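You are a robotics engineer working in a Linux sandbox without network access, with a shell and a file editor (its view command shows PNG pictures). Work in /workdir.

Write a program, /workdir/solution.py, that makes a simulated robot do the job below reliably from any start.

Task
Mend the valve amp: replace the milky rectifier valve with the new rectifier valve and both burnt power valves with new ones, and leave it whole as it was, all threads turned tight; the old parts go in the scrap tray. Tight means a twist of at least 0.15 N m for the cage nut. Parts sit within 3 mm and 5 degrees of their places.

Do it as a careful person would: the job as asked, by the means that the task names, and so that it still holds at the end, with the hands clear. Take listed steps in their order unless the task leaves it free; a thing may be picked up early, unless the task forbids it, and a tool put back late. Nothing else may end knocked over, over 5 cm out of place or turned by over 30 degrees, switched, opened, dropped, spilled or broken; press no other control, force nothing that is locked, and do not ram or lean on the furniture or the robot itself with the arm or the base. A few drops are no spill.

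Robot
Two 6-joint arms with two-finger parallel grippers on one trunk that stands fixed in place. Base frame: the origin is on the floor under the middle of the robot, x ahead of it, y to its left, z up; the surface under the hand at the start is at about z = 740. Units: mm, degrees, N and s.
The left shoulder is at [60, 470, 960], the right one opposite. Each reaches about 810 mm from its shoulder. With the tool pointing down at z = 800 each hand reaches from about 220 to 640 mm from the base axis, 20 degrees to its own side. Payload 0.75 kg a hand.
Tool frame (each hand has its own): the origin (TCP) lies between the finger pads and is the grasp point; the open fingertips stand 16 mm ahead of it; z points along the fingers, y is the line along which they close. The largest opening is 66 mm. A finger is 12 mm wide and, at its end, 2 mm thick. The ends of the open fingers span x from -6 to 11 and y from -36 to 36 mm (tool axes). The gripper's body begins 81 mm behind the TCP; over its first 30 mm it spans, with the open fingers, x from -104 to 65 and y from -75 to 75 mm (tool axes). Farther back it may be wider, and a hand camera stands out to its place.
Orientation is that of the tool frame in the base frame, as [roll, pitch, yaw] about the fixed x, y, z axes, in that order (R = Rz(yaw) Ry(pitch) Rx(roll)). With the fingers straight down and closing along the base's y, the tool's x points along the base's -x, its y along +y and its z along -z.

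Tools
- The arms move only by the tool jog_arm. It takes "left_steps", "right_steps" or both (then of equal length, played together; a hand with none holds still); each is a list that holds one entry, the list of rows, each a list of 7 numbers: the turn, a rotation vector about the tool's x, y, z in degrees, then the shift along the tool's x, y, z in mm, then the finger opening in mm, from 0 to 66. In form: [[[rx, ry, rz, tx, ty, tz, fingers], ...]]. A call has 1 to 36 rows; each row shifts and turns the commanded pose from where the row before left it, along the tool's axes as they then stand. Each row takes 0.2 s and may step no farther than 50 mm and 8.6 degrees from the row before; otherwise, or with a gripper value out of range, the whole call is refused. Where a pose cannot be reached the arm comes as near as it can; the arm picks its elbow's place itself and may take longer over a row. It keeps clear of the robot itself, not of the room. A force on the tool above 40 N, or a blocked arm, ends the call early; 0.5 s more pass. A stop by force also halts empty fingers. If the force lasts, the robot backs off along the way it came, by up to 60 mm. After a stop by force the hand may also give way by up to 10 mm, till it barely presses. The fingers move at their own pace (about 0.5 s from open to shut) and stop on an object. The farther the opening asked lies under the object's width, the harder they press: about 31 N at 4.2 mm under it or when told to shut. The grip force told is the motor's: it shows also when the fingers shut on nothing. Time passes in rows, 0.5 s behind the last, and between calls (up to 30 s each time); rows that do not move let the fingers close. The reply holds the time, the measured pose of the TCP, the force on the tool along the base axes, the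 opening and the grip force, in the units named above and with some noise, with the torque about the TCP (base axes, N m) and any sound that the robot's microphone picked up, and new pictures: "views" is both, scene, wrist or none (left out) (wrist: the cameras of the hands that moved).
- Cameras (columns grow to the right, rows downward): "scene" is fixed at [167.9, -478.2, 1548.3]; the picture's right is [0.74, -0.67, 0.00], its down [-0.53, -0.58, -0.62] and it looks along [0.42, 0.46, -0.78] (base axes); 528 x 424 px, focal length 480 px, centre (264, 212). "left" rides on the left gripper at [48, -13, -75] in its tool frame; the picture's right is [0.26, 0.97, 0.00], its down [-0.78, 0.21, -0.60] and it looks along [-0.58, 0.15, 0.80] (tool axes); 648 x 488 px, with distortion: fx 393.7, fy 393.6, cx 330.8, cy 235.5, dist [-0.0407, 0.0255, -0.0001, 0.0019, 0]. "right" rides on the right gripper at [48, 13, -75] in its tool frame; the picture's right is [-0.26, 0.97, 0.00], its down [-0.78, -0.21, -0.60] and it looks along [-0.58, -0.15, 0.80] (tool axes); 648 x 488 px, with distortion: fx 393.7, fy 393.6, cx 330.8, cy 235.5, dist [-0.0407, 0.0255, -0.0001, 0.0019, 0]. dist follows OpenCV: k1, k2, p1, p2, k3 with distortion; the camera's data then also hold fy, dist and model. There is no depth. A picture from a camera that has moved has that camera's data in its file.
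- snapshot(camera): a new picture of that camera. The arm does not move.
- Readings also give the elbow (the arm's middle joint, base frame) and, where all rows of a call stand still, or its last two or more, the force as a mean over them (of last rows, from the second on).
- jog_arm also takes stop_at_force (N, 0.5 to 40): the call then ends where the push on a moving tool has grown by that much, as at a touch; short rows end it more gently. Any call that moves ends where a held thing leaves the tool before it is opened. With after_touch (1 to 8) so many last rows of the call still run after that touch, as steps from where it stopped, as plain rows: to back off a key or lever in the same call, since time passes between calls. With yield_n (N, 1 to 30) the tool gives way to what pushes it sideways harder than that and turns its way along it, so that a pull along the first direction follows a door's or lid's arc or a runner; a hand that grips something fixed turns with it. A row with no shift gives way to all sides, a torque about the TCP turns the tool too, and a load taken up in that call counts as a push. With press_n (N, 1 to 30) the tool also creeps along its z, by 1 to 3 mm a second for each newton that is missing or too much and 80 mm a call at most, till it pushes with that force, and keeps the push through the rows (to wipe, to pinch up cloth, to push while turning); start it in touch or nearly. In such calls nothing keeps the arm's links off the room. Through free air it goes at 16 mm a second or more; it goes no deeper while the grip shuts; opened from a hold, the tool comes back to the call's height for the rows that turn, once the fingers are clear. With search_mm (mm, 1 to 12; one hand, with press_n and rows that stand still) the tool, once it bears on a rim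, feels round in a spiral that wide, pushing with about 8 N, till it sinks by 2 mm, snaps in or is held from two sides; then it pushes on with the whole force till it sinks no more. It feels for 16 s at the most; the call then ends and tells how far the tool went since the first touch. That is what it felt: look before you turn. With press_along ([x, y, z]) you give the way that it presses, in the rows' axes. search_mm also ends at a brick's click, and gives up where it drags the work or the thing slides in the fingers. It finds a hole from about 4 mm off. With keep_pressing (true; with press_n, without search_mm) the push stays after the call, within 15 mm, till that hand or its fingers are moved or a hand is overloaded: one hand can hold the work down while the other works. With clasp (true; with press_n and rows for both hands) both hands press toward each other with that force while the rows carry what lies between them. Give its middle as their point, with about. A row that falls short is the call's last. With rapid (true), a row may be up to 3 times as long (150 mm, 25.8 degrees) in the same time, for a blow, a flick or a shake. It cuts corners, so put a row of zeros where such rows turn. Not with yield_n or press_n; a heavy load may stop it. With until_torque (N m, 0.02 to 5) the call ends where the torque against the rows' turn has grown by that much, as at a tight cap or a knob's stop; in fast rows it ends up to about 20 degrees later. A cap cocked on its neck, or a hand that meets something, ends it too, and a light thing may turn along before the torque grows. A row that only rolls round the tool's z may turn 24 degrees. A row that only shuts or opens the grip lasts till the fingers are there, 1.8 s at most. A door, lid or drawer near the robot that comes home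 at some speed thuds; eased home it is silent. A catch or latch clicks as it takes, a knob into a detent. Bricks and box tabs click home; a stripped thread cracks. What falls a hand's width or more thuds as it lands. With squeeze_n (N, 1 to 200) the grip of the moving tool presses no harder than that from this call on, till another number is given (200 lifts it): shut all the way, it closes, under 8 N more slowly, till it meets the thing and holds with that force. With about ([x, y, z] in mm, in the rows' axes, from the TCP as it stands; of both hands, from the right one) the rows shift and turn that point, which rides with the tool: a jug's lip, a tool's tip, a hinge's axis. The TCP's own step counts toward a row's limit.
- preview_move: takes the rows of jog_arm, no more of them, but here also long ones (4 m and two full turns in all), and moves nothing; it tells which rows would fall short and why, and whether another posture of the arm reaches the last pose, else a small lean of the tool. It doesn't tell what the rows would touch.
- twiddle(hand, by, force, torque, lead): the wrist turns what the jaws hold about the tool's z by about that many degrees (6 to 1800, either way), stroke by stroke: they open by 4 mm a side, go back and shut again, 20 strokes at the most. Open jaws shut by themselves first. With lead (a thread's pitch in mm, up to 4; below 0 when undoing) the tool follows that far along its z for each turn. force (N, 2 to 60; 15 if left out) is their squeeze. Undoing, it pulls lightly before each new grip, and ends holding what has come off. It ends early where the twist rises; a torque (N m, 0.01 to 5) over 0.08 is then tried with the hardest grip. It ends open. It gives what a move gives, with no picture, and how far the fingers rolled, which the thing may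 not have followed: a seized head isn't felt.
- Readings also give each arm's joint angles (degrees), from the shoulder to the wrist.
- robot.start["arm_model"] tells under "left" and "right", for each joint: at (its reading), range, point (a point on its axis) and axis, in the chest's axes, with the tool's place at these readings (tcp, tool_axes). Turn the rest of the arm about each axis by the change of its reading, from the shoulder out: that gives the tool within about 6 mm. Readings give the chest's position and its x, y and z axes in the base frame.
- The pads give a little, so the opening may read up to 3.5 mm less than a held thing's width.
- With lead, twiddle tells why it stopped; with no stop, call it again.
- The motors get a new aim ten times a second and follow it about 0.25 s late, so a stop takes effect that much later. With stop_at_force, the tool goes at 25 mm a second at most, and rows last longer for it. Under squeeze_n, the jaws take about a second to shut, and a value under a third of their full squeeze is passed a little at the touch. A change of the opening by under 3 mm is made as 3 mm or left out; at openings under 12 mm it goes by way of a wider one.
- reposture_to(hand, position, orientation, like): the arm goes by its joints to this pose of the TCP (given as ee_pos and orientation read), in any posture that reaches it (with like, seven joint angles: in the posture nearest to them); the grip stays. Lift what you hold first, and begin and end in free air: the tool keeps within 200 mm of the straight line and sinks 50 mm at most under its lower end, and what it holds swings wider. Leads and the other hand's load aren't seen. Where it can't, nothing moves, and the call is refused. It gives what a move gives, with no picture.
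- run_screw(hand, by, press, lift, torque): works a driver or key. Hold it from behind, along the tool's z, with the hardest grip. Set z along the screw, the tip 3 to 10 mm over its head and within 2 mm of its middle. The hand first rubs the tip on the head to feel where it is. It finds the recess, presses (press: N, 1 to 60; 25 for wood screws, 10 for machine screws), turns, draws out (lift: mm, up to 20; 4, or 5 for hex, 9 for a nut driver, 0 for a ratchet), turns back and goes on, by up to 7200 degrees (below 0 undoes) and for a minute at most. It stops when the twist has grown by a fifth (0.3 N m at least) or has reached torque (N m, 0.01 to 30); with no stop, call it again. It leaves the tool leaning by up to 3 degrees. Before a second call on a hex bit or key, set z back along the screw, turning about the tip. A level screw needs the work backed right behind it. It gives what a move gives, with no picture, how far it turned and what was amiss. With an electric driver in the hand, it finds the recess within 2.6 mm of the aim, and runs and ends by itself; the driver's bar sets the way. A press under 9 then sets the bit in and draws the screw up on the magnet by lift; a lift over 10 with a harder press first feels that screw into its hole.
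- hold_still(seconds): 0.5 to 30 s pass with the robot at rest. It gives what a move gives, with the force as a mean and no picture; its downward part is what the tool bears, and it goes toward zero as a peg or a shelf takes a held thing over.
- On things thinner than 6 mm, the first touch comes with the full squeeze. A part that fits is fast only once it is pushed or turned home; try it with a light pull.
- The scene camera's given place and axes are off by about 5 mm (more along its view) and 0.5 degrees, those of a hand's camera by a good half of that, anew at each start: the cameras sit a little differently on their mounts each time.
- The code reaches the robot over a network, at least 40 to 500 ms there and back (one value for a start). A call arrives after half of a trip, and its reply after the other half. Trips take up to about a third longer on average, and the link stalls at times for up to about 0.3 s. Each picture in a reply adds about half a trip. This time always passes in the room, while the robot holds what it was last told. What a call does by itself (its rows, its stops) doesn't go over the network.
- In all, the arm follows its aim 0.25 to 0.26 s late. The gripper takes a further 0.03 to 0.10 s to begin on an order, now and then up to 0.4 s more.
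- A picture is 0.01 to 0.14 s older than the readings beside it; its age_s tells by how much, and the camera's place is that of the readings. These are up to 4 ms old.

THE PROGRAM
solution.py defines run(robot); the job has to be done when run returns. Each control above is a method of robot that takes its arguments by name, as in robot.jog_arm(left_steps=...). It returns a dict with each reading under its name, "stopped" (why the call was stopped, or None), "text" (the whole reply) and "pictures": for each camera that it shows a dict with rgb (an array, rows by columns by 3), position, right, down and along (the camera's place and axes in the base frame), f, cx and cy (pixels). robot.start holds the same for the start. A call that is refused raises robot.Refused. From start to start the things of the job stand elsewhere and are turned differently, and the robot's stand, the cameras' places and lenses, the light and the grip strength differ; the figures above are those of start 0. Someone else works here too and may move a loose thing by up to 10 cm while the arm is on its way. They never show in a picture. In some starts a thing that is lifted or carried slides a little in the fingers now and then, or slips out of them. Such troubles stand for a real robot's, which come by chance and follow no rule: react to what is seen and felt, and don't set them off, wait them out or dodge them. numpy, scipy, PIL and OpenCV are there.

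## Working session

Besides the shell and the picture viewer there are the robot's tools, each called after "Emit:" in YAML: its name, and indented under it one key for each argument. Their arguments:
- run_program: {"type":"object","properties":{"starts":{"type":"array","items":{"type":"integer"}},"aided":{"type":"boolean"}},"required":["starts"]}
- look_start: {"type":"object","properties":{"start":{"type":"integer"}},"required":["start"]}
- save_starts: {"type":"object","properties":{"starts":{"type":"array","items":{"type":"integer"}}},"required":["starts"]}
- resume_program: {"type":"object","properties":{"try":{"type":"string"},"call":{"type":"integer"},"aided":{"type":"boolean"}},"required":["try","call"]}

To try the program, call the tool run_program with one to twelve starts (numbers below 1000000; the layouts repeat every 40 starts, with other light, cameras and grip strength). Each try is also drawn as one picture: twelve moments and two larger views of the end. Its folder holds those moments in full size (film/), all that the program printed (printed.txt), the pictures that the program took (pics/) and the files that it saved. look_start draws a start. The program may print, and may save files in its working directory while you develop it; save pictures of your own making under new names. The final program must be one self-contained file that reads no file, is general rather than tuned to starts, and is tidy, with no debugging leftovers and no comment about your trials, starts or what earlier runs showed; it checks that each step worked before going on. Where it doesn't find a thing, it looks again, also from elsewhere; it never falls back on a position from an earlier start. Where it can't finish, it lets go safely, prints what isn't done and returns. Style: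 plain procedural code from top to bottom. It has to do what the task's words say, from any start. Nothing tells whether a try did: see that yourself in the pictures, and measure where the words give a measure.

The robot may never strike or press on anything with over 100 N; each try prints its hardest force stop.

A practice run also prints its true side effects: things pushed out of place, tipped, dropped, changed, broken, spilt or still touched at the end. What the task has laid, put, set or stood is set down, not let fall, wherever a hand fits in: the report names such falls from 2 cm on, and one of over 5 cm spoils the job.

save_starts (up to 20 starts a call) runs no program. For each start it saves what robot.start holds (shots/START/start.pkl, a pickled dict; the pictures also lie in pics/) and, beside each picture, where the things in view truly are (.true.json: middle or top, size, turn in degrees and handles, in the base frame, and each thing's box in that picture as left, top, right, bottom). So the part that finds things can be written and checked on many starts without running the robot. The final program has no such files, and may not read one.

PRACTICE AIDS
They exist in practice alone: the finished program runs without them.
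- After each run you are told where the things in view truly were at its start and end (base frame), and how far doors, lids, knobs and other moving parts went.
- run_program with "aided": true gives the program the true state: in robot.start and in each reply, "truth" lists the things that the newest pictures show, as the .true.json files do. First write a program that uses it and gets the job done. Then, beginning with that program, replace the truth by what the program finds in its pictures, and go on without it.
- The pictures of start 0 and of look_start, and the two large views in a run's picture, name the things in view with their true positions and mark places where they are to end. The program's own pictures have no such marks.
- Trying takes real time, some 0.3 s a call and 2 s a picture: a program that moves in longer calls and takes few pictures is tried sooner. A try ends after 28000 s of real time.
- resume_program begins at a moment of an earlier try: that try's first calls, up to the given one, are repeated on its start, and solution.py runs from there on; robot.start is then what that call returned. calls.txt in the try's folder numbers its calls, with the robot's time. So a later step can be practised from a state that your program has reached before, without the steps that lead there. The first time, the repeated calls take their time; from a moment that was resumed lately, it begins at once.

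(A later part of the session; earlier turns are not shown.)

```bash
cd /workdir && wc -l src/*.py
```

```text
  103 src/a_geom.py
  102 src/b_shapes.py
  378 src/c_vision.py
  277 src/d_arm.py
  241 src/e_look.py
  434 src/f_job.py
   51 src/g_run.py
 1586 total
```

```bash
cd /workdir && cat src/d_arm.py
```

```text
# ---------------------------------------------------------------- the arms: geometry, true poses, moves

UPPER_ARM, FOREARM, WRIST = np.hypot(300, 60), 300.0, 200.0
LIMITS = np.array([[-170, -100, 22, -170, 8, -170], [170, 68, 170, 170, 120, 170]])
FRICTION = np.array([0.15, 1.1, 0.3, 0.05, 0.15, 0.1])       # degrees by which a joint trails its aim
STIFFNESS = np.array([2.75, 4.5, 6.3, 1.0, 2.6, 1.0])        # N m for each degree
WARP_DOUBT = np.array([3.5] * 6 + [12, 12, 4] + [1.2] * 3 + [0.3] * 3)
PADS = (3.5, 0, 8)                                           # the point of the tool at which things are gripped


class Trouble(Exception):
    """A step didn't work."""


def forward(arm, joints):
    """The tool's pose as it is read at these six joint angles."""
    waist, shoulder, elbow, twist, pitch, roll = joints
    return (upright(60, 470 * arm["side"], 960, waist) @ turn(y=shoulder) @ place(60, 0, 300) @ turn(y=elbow)
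            @ upright(0, 0, FOREARM, twist) @ turn(y=pitch) @ upright(0, 0, WRIST, roll))


def backward(arm, pose):
    """The joint angles at which the tool reads this pose."""
    x, y, z = pose[:3, 3] - WRIST * pose[:3, 2] - (60, 470 * arm["side"], 960)
    span = min(norm((x, y, z)), UPPER_ARM + FOREARM - 1e-6)
    waist, slope = np.degrees([np.arctan2(y, x), np.arctan2(np.hypot(x, y), z)])
    upper, lower = (np.degrees(np.arccos((a * a + span * span - b * b) / (2 * a * span)))
                    for a, b in ((UPPER_ARM, FOREARM), (FOREARM, UPPER_ARM)))
    shoulder = slope - upper - np.degrees(np.arctan2(60, 300))
    wrist = inv(turn(z=waist) @ turn(y=slope + lower)) @ pose
    return np.array([waist, shoulder, slope + lower - shoulder,
                     *Rotation.from_matrix(wrist[:3, :3]).as_euler("ZYZ", degrees=True)])


def true_pose(arm, joints, warp=None):
    """Where the tool truly is. The warp holds six joint offsets, a shift of the arm and a local rest."""
    warp = arm["warp"] if warp is None else warp
    return shifted(place(*warp[6:9]) @ forward(arm, joints + warp[:6]), warp[9:])


def joints_for(arm, pose):
    warp = arm["warp"]
    return backward(arm, place(*-warp[6:9]) @ pose @ inv(shifted(np.eye(4), warp[9:]))) - warp[:6]


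def ease(arm, *poses):
    """How many degrees the joints stay from their limits at these poses."""
    joints = np.array([joints_for(arm, pose) for pose in poses])
    return min((joints - LIMITS[0]).min(), (LIMITS[1] - joints).min())


def slopes_by(function, values):
    here = function(values)
    return np.array([gap_between(here, function(values + 0.01 * axis)) / 0.01 for axis in np.eye(len(values))]).T


def new_arm(robot, name):
    arm = dict(robot=robot, name=name, side=1 if name == "left" else -1, grip=66.0, gap=None, load=None, heard="",
               hand=body(np.eye(4)), warp=np.zeros(15), doubt=np.diag(WARP_DOUBT ** 2), learned=None,
               lag=np.stack([np.zeros(6), FRICTION], 1), lag_doubt=np.zeros((6, 2, 2)))
    arm["lag_doubt"][:, 0, 0], arm["lag_doubt"][:, 1, 1] = 0.3, (0.3 * FRICTION) ** 2
    note(arm, robot.start)
    arm["aim"] = forward(arm, arm["joints"])
    arm["told_mount"] = inv(arm["aim"]) @ camera_pose(robot.start["pictures"][name])
    arm["camera"] = body(arm["told_mount"], parent=arm["hand"])
    return arm


def set_joints(arm, read_pose):
    arm["joints"] = backward(arm, read_pose)
    arm["hand"]["pose"], arm["hand"]["step"] = true_pose(arm, arm["joints"]), np.zeros(6)


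def note(arm, reply):
    """Takes the arm's readings from a reply."""
    name = arm["name"]
    pose = place(*reply[name + "_ee_pos"])
    pose[:3, :3] = Rotation.from_euler("xyz", reply[name + "_orientation"], degrees=True).as_matrix()
    set_joints(arm, pose)
    if arm["gap"] != reply[name + "_finger_gap"]:
        arm["gap"] = reply[name + "_finger_gap"]
        arm["hand"]["parts"] = hand_shape(arm["gap"])
    arm["force"] = np.array(reply.get(name + "_mean force", reply[name + "_wrist_force"]))
    arm["heard"] += str(reply.get("heard", ""))


def where(arm):
    return world_pose(arm["hand"])


def play(arm, steps, rest=2, **options):
    """Plays (aimed joint angles, finger opening) steps. Tells whether they ended at a torque that was asked for."""
    rows, aim = [], arm["aim"]
    for joints, grip in steps:
        goal = forward(arm, joints)
        step = gap_between(aim, goal)
        most = 23.0 if norm(step[:5]) < 1e-6 else 8.4
        for left in range(int(max(norm(step[:3]) / 48, norm(step[3:]) / most)) + 1, 0, -1):
            step = gap_between(aim, goal) / left
            aim = shifted(aim, step)
            rows.append(([*step[3:], *step[:3], grip], aim))
    rows += [([0, 0, 0, 0, 0, 0, rows[-1][0][6]], aim)] * rest
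    for first in range(0, len(rows), 36):
        chunk = rows[first:first + 36]
        order = {arm["name"] + "_steps": [[[float(value) for value in row] for row, _ in chunk]]}
        reply = arm["robot"].jog_arm(**order, views="none", **options)
        note(arm, reply)
        arm["aim"], arm["grip"] = chunk[-1][1], chunk[-1][0][6]
        if reply["stopped"] or "out of reach" in reply["text"]:
            arm["aim"] = forward(arm, arm["joints"])
            arm["lag_doubt"][:, 0, 0] += 0.3
            if "torque grew" in str(reply["stopped"]):
                return True
            raise Trouble(f"the {arm['name']} arm was stopped: {reply['stopped'] or 'out of reach'}")
    if arm["load"] is not None and arm["gap"] < 5:
        raise Trouble(f"the {arm['load']['name']} slipped out")
    return False


def aim_for(arm, joints, way=0.0):
    """What to aim at for the soft joints to end at these angles, each coming the given way."""
    return joints + arm["lag"][:, 0] + arm["lag"][:, 1] * way


def learn_lag(arm, aim, way, moved):
    """Updates each joint's sag and friction from how far it trails its aim after a free move."""
    for joint in np.flatnonzero(way):
        doubt, slope = arm["lag_doubt"][joint], np.array([1, way[joint]])
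        doubt[0, 0] += 0.004 + 0.003 * min(abs(moved[joint]), 30)
        gain = doubt @ slope / (slope @ doubt @ slope + 0.03)
        arm["lag"][joint] += gain * (aim[joint] - arm["joints"][joint] - slope @ arm["lag"][joint])
        doubt -= np.outer(gain, slope @ doubt)


def straight(arm, start, poses, pace):
    """The joint angles that take the true tool in straight lines through the poses, `pace` mm apart."""
    path = []
    for goal in poses:
        shift, spin = goal[:3, 3] - start[:3, 3], rotvec(inv(start) @ goal)
        count = int(max(norm(shift) / pace, norm(spin) / min(pace, 7.0))) + 1
        path += [joints_for(arm, place(*share * shift) @ start @ turn(*share * spin))
                 for share in np.arange(1, count + 1) / count]
        start = goal
    return path


def lead(arm, path):
    """The steps that lead the joints along a path, ahead of their friction, and the way each goes at last."""
    steps, before, way = [], arm["joints"], np.zeros(6)
    for joints in path:
        if (joints < LIMITS[0]).any() or (joints > LIMITS[1]).any():
            raise Trouble(f"the {arm['name']} arm can't reach its place")
        moves = np.abs(joints - before) > 0.04
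        way, before = np.where(moves, np.sign(joints - before), way), np.where(moves, joints, before)
        steps.append((aim_for(arm, joints, way), arm["grip"]))
    return steps, way


def follow(arm, path):
    """Follows a path, and leaves the joints resting in the middle of their friction. Tells whether the hand is free."""
    (steps, way), before = lead(arm, path), arm["joints"]
    play(arm, steps + steps[-1:] * 3 + [(aim_for(arm, path[-1]), arm["grip"])], rest=1)
    if norm(gap_between(true_pose(arm, path[-1]), where(arm))[:3]) > 25:
        raise Trouble(f"the {arm['name']} arm met something on its way")
    free = arm["force"][2] < 5.5 and norm(arm["force"]) < 14
    if free:
        learn_lag(arm, steps[-1][0], way, arm["joints"] - before)
    return free


def miss_of(arm, pose, point=PADS):
    """How far a point of the tool is off its place at this pose, in base axes."""
    return carry(where(arm), point) - carry(pose, point)


def move(arm, *poses, pace=20.0, within=np.inf, point=PADS):
    """Moves in straight lines, and corrects till a point of the tool is within so much of its goal
    (twice that in height) or the hand touches something."""
    for _ in range(6):
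        free, poses = follow(arm, straight(arm, where(arm), poses, pace)), poses[-1:]
        askew = norm(gap_between(poses[0], where(arm))[3:])
        if not free or max(norm(miss_of(arm, poses[0], point) * (1, 1, 0.5)), askew) < within:
            break


def set_grip(arm, opening):
    aim = aim_for(arm, arm["joints"])
    play(arm, [(aim, arm["grip"]), (aim, opening)])


def push(arm, poses, force, point=PADS):
    """Leads the tool along poses at which something holds it back, so that it bears on that with an upward force."""
    path = [joints_for(arm, pose) for pose in poses]
    slopes = slopes_by(lambda joints: true_pose(arm, joints) @ place(*point), path[0])[:3]
    give = np.degrees(slopes.T @ poses[0][2, :3] * force) / 1000 / STIFFNESS
    aims = [aim_for(arm, joints + give, np.clip((joints + give - before) / 0.2, -1, 1))
            for before, joints in zip([arm["joints"]] + path, path)]
    ramp = list(np.linspace(backward(arm, arm["aim"]), aims[0], 5)[1:])
    play(arm, [(aim, arm["grip"]) for aim in ramp + aims[1:]], rest=3)


def pull(arm, height, most):
    """Draws straight up, harder and harder. Tells whether the hand rose by this height under `most` newtons."""
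    start, force, rise = where(arm), 3.0, 0.0
    while -arm["force"][2] < most and force < 2 * most + 10:
        force += 3
        push(arm, [up(start, rise)], force)
        risen = where(arm)[2, 3] - start[2, 3]
        if risen > height:
            return True
        force, rise = force - min(max(risen - rise, 0), 3), max(risen, rise)
    return False


def lower(arm, pose, most=15.0):
    """Lowers the hand toward and past the pose at which it should touch down, till it does."""
    for depth in np.arange(0, most + 1, 3.0):
        goal = up(pose, -depth)
        play(arm, lead(arm, straight(arm, where(arm), [goal], 5.0))[0], rest=3)
        if where(arm)[2, 3] > goal[2, 3] + 2 and arm["force"][2] > 2.5:
            return
    raise Trouble(f"the {arm['name']} hand found nothing to set its load on")


def surface(parts):
    """Points spread over convex parts."""
    points = []
    for shape in parts:
        corners = shape["points"][::len(shape["points"]) // 17 * 2 + 1]
        one, two = np.triu_indices(len(corners), 1)
        points += [corners] + [corners[one] + share * (corners[two] - corners[one]) for share in (0.2, 0.4, 0.6, 0.8)]
    return np.concatenate(points)


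def clearance(cell, arm, poses, gap=None, but=()):
    """For each pose, how far the hand and its load, or else the empty hand with this opening, would stay from
    the table and all else that is known, up to 30 mm."""
    load = arm["load"] if gap is None else None
    points = surface(hand_shape(arm["gap"] if gap is None else gap))
    if load is not None:
        points = np.concatenate([points, carry(load["pose"], surface(load["parts"]))])
    points = np.stack([carry(pose, points) for pose in poses])
    distances = np.minimum(points[..., 2] - TABLE, 30.0)
    for thing in cell["things"]:
        if not among(thing, (arm["hand"], load, *but)):
            there = carry(inv(world_pose(thing)), points)
            for shape in filter(lambda shape: shape["solid"], thing["parts"]):
                near = ((there > shape["points"].min(0) - 30) & (there < shape["points"].max(0) + 30)).all(-1)
                planes = shape["planes"]
                distances[near] = np.minimum(distances[near], (there[near] @ planes[:, :3].T + planes[:, 3]).max(1))
    return distances.min(1)


def among(thing, things):
    return any(thing is other for other in things)


def travel(cell, arm, goal):
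    """Goes to a pose by the lowest way that is clear: up, over by the joints, and down."""
    start, best = where(arm), (-np.inf, None)
    room = min(18.0, *clearance(cell, arm, [start, goal]) - 2)
    top, rises = max(start[2, 3], goal[2, 3]), (0, 30, 60, 100, 150, 210)
    heights = [(top + one, top + two) for one in rises for two in rises]
    for one, two in [(start[2, 3], goal[2, 3])] + sorted(heights, key=lambda pair: (max(pair), -min(pair))):
        ends = up(start, one - start[2, 3]), up(goal, two - goal[2, 3])
        one, two = (joints_for(arm, pose).clip(*LIMITS) for pose in ends)
        over = list(np.linspace(one, two, int(np.abs((two - one) * (1.5, 1.5, 1.2, 1, 1, 1)).max() / 6) + 2))
        path = np.clip(straight(arm, start, ends[:1], 30) + over + straight(arm, ends[1], [goal], 30), *LIMITS)
        checks = [true_pose(arm, joints) for a, b in zip(path, path[1:]) for joints in (a, (a + b) / 2)]
        best = max(best, (clearance(cell, arm, checks).min(), path), key=lambda way: way[0])
        if best[0] > room:
            break
    if best[0] < min(room, 8.0):
        raise Trouble(f"the {arm['name']} arm finds no clear way")
    follow(arm, best[1])
```

```bash
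cd /workdir && cat src/e_look.py
```

```text
# ---------------------------------------------------------------- looking: what is where, and where the hands truly are

def warp_slopes(arm):
    return slopes_by(lambda warp: true_pose(arm, arm["joints"], warp), arm["warp"])


def facing(arm, target, way, tilt, distance):
    """The hand's pose at which its camera sees the target between the fingertips, from this far."""
    pose, eye = hand_pose(0, 0, 0, way, tilt), arm["told_mount"][:3, 3]
    sight = ((0, 0, 10) - eye) / norm((0, 0, 10) - eye)
    return place(*target - carry(pose, eye + distance * sight)) @ pose


def photograph(arm):
    """Takes a picture with a hand's camera and frees the hand for a fit by the doubt about its pose."""
    picture = arm["picture"] = arm["robot"].snapshot(camera=arm["name"])["pictures"][arm["name"]]
    away = 1e3 if arm["learned"] is None else norm(gap_between(arm["learned"], where(arm)) * (1, 1, 1, 3, 3, 3))
    keep = np.where(np.arange(15) < 9, 1, 0.9 * np.exp(-away / 150))
    arm["warp"] *= keep
    arm["doubt"] = np.outer(keep, keep) * arm["doubt"] + np.diag((1 - keep ** 2) * WARP_DOUBT ** 2)
    set_joints(arm, camera_pose(picture) @ inv(arm["told_mount"]))
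    slopes = warp_slopes(arm)
    arm["hand"]["spread"] = 1.2 * np.sqrt(np.diag(slopes @ arm["doubt"] @ slopes.T))
    return picture


def learn_warp(arm):
    """Changes the warp so that it gives the hand's fitted pose."""
    seen = where(arm)
    for _ in range(3):
        slopes = warp_slopes(arm)
        link = arm["doubt"] @ slopes.T
        arm["warp"] += link @ inv(slopes @ link) @ gap_between(true_pose(arm, arm["joints"]), seen)
    noise = 9 * arm["hand"]["doubt"] + np.diag([0.04] * 3 + [0.005] * 3)
    arm["doubt"] -= link @ inv(slopes @ link + noise) @ link.T
    arm["hand"]["pose"], arm["hand"]["step"], arm["learned"] = seen, np.zeros(6), seen


def fix(thing, keep=True):
    """Ends a thing's fit: it stays as fitted, or else as it was."""
    if keep:
        thing["pose"] = own_pose(thing)
    thing["step"], thing["spread"] = np.zeros(6), np.zeros(6)


def attach(thing, parent, held=False):
    pose = world_pose(thing)
    thing.update(pose=pose if parent is None else inv(world_pose(parent)) @ pose, parent=parent, held=held)


def root_of(thing):
    return thing if thing["parent"] is None else root_of(thing["parent"])


def matches(cell, thing, share=0.5):
    """Whether a thing, with what stands on it, fitted the last pictures. Less is asked of an old valve in its socket,
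    where it stands dark before dark things."""
    if among(thing, cell["old"]) and thing["parent"] is cell["amp"]:
        share *= 0.75
    return share_matched([other for other in cell["things"] if thing is other or thing is other["parent"]]) > share


def look(cell, arms, loose=()):
    """Fits the hands and the loose (thing, spread) pairs to new pictures of these hands' cameras.
    Tells whether the hands and the first loose thing fit; a poor fit changes nothing."""
    roots = [cell["amp"], cell["left"]["hand"], cell["right"]["hand"]] + [root_of(thing) for thing, _ in loose]
    things = [thing for thing in cell["things"] if among(root_of(thing), roots)]
    views = [(photograph(arm), arm["camera"], things) for arm in arms]
    for thing, spread in loose:
        thing["spread"] = np.array(spread, float)

    def fits(share):
        return share_matched(things) > share and all(matches(cell, thing) for thing, _ in loose[:1])

    search(views)
    for unsure in (things, [thing for thing, _ in loose]):
        if unsure and not fits(0.62):
            for thing in unsure:
                thing["spread"] *= 2.5
            search(views)
    good = fits(0.5)
    for thing, _ in loose:
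        fix(thing, good and matches(cell, thing))
    for arm in arms:
        if good:
            learn_warp(arm)
        fix(arm["hand"], False)
    return good


def calibrate_camera(arm):
    """Finds how the camera truly sits, from the fingers in its pictures at several openings."""
    robot, name = arm["robot"], arm["name"]
    shots = [(robot.start["pictures"][name], robot.start[name + "_finger_gap"])]
    for opening in (20, 42, 66):
        set_grip(arm, opening)
        shots.append((robot.snapshot(camera=name)["pictures"][name], arm["gap"]))
    arm["told_mount"] = inv(forward(arm, arm["joints"])) @ camera_pose(shots[-1][0])
    camera = body(arm["told_mount"], spread=[2.6] * 3 + [0.3] * 3)
    fingers = [body(np.eye(4), hand_shape(gap, (-1, 0, -2))) for _, gap in shots]
    search([(picture, camera, [pair]) for (picture, _), pair in zip(shots, fingers)], 8)
    arm["camera"]["pose"] = own_pose(camera)
    return share_matched(fingers) > 0.65


def find_amp(cell, arm):
    """Seeks the amp with a hand's camera. Gives the hand's pose in the amp's axes, and the amp's pose."""
    for y, way in ((0, 30), (-90, 25), (90, 30), (0, 45)):
        travel(cell, arm, facing(arm, (520, y, TABLE + 40), -way * arm["side"], 8, 450))
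        if not calibrate_camera(arm):
            continue
        picture = photograph(arm)
        amp = body(np.eye(4), amp_shape())
        cage = body(place(z=DECK), cage_shape(), amp)
        arm["hand"]["spread"] = np.array([6, 6, 6, 3, 3, 1.0])
        stances = [turn(z=yaw) for yaw in range(-30, 31, 4)]
        hunt([(picture, arm["camera"], [arm["hand"], amp, cage])], amp, stances, (520, 0, TABLE), 170, 10)
        hand = inv(own_pose(amp)) @ where(arm)
        fix(arm["hand"], False)
        if amp["seen"] > 100 and min(share_matched([amp]), share_matched([cage])) > 0.5 and share_matched([amp, cage]) > 0.65:
            return hand, own_pose(amp)
    raise Trouble("the amp wasn't found")


def bearing(arm, point):
    """The compass direction from an arm's shoulder to a point."""
    return np.degrees(np.arctan2(point[1] - 470 * arm["side"], point[0] - 60))


def other_arm(cell, arm):
    return cell["right" if arm is cell["left"] else "left"]


def park(cell, arm):
    pose = hand_pose(320, 300 * arm["side"], 1020, -30 * arm["side"], 10)
    if norm(miss_of(arm, pose)) > 40:
        travel(cell, arm, pose)


def peer(cell, arm, target, distance, aside=0):
    """Brings a hand's camera to see a point from this far. Tells whether it can."""
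    for tilt in (0, 15, -15, 30):
        pose = facing(arm, target, bearing(arm, target) + aside, tilt, distance)
        if ease(arm, pose) > 3 and clearance(cell, arm, [pose])[0] > 20:
            travel(cell, arm, pose)
            return True
    return False


def corners_of(thing):
    return np.concatenate([shape["points"] for shape in thing["parts"] if shape["solid"]])


def middle_of(thing):
    return (corners_of(thing).min(0) + corners_of(thing).max(0)) / 2


def all_but(cell, thing):
    """All that is known, but for the hands, a thing and what stands on it."""
    roots = thing, cell["left"]["hand"], cell["right"]["hand"]
    return [other for other in cell["things"] if not among(root_of(other), roots)]


def survey_view(cell, arm, thing):
    """A new view in which to hunt for a thing; whatever else is known can only hide it there."""
    look(cell, [arm])
    group = [other for other in cell["things"] if root_of(other) is thing]
    others = [body(world_pose(other), [dict(shape, looks=(None, None)) for shape in other["parts"]])
              for other in cell["things"] if not among(other, group)]
    camera = body(world_pose(arm["camera"]), spread=(1.5, 1.5, 1.5, 0, 0, 0))
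    if "kind" in thing:
        mask(arm["picture"], camera, others)
    return arm["picture"], camera, group + others


def settle(cell, thing):
    """Notes that a loose thing is in its seat, or rests flat on what is under it, if it was seen nearly so."""
    pose, middle, seat = thing["pose"], middle_of(thing), thing["seat"]
    if seat and norm((pose - world_pose(seat))[:2, 3]) < 8 and lean(pose) < 10:
        return attach(thing, seat["parent"])
    floor = floor_map(all_but(cell, thing))
    for tilt in thing["tilts"]:
        stance = turn(z=heading(pose)) @ turn(y=tilt) @ place(*-middle)
        flat = place(*resting(floor, thing, stance, carry(pose, [middle]))[0]) @ stance
        if norm(gap_between(flat, pose)) < 13:
            thing["pose"] = flat


def lose(cell, thing):
    """Notes that a thing has to be found, somewhere around where it was."""
    pose = world_pose(thing)
    thing.update(pose=upright(*pose[:2, 3], TABLE, heading(pose)), parent=None, held=False)
    cell["lost"] = thing


def seek(cell, views, thing, centre, reach, pitch):
    """Hunts for a thing in its seat and in all the ways that it can rest around a point. Tells whether it may be there."""
    stances = [turn(z=heading(cell["amp"]["pose"]) + yaw) @ turn(y=tilt) @ place(*-middle_of(thing))
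               for tilt in thing["tilts"] for yaw in ([0] if thing["round"] and tilt % 180 == 0 else thing["yaws"])]
    guesses = [world_pose(each) for each in (thing, thing["seat"]) if each]
    hunt(views, thing, stances, centre, reach, pitch, floor_map(all_but(cell, thing)), guesses)
    fix(thing)
    return matches(cell, thing, 0.4)


def confirm(cell, arm, thing, view):
    """Takes a closer look, from another side, at where a view shows a lost thing. Tells whether it is there."""
    target, size = carry(thing["pose"], middle_of(thing)), np.ptp(corners_of(thing), axis=0).max()
    if not any(peer(cell, arm, target, size + far, aside * arm["side"]) for aside in (-25, 25, 0) for far in (150, 230)):
        return False
    seek(cell, [survey_view(cell, arm, thing), view], thing, target, 15, 3)
    return look(cell, [arm], [(thing, doubt_about(thing))])


def find(cell, thing):
    """Seeks a thing ever farther around where it was, with one hand's camera and then the other's."""
    lose(cell, thing)
    last, views = thing["pose"], []
    for arm in thing["arm"], other_arm(cell, thing["arm"]):
        park(cell, other_arm(cell, arm))
        for x, y, aside in ((0, 0, 0), (0, 0, -50), (0, 0, 50), (-150, 0, 0), (0, 150, 0), (0, -150, 0),
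                            (-150, 150, 0), (-150, -150, 0), (120, 0, 0)):
            target, thing["pose"] = carry(last, (0, 0, 30)) + (x, y, 0), last
            if peer(cell, arm, target, 380, aside):
                views = [survey_view(cell, arm, thing)] + views[:2]
                if seek(cell, views, thing, target, 140, 5) and confirm(cell, arm, thing, views[0]):
                    cell["lost"] = None
                    return settle(cell, thing)
    raise Trouble(f"the {thing['name']} wasn't found")


def sight(cell, arm, thing):
    """Looks at a thing from nearby; it has to be about where it was."""
    root = root_of(thing)
    loose = [(root, doubt_about(root))] * (root is not cell["amp"]) + [(thing, IN_PLACE)] * (root is not thing)
    seen = look(cell, [arm], loose)
    if not (seen and matches(cell, thing)):
        lose(cell, thing if seen else loose[0][0])
        raise Trouble(f"the {thing['name']} isn't where it was")
```

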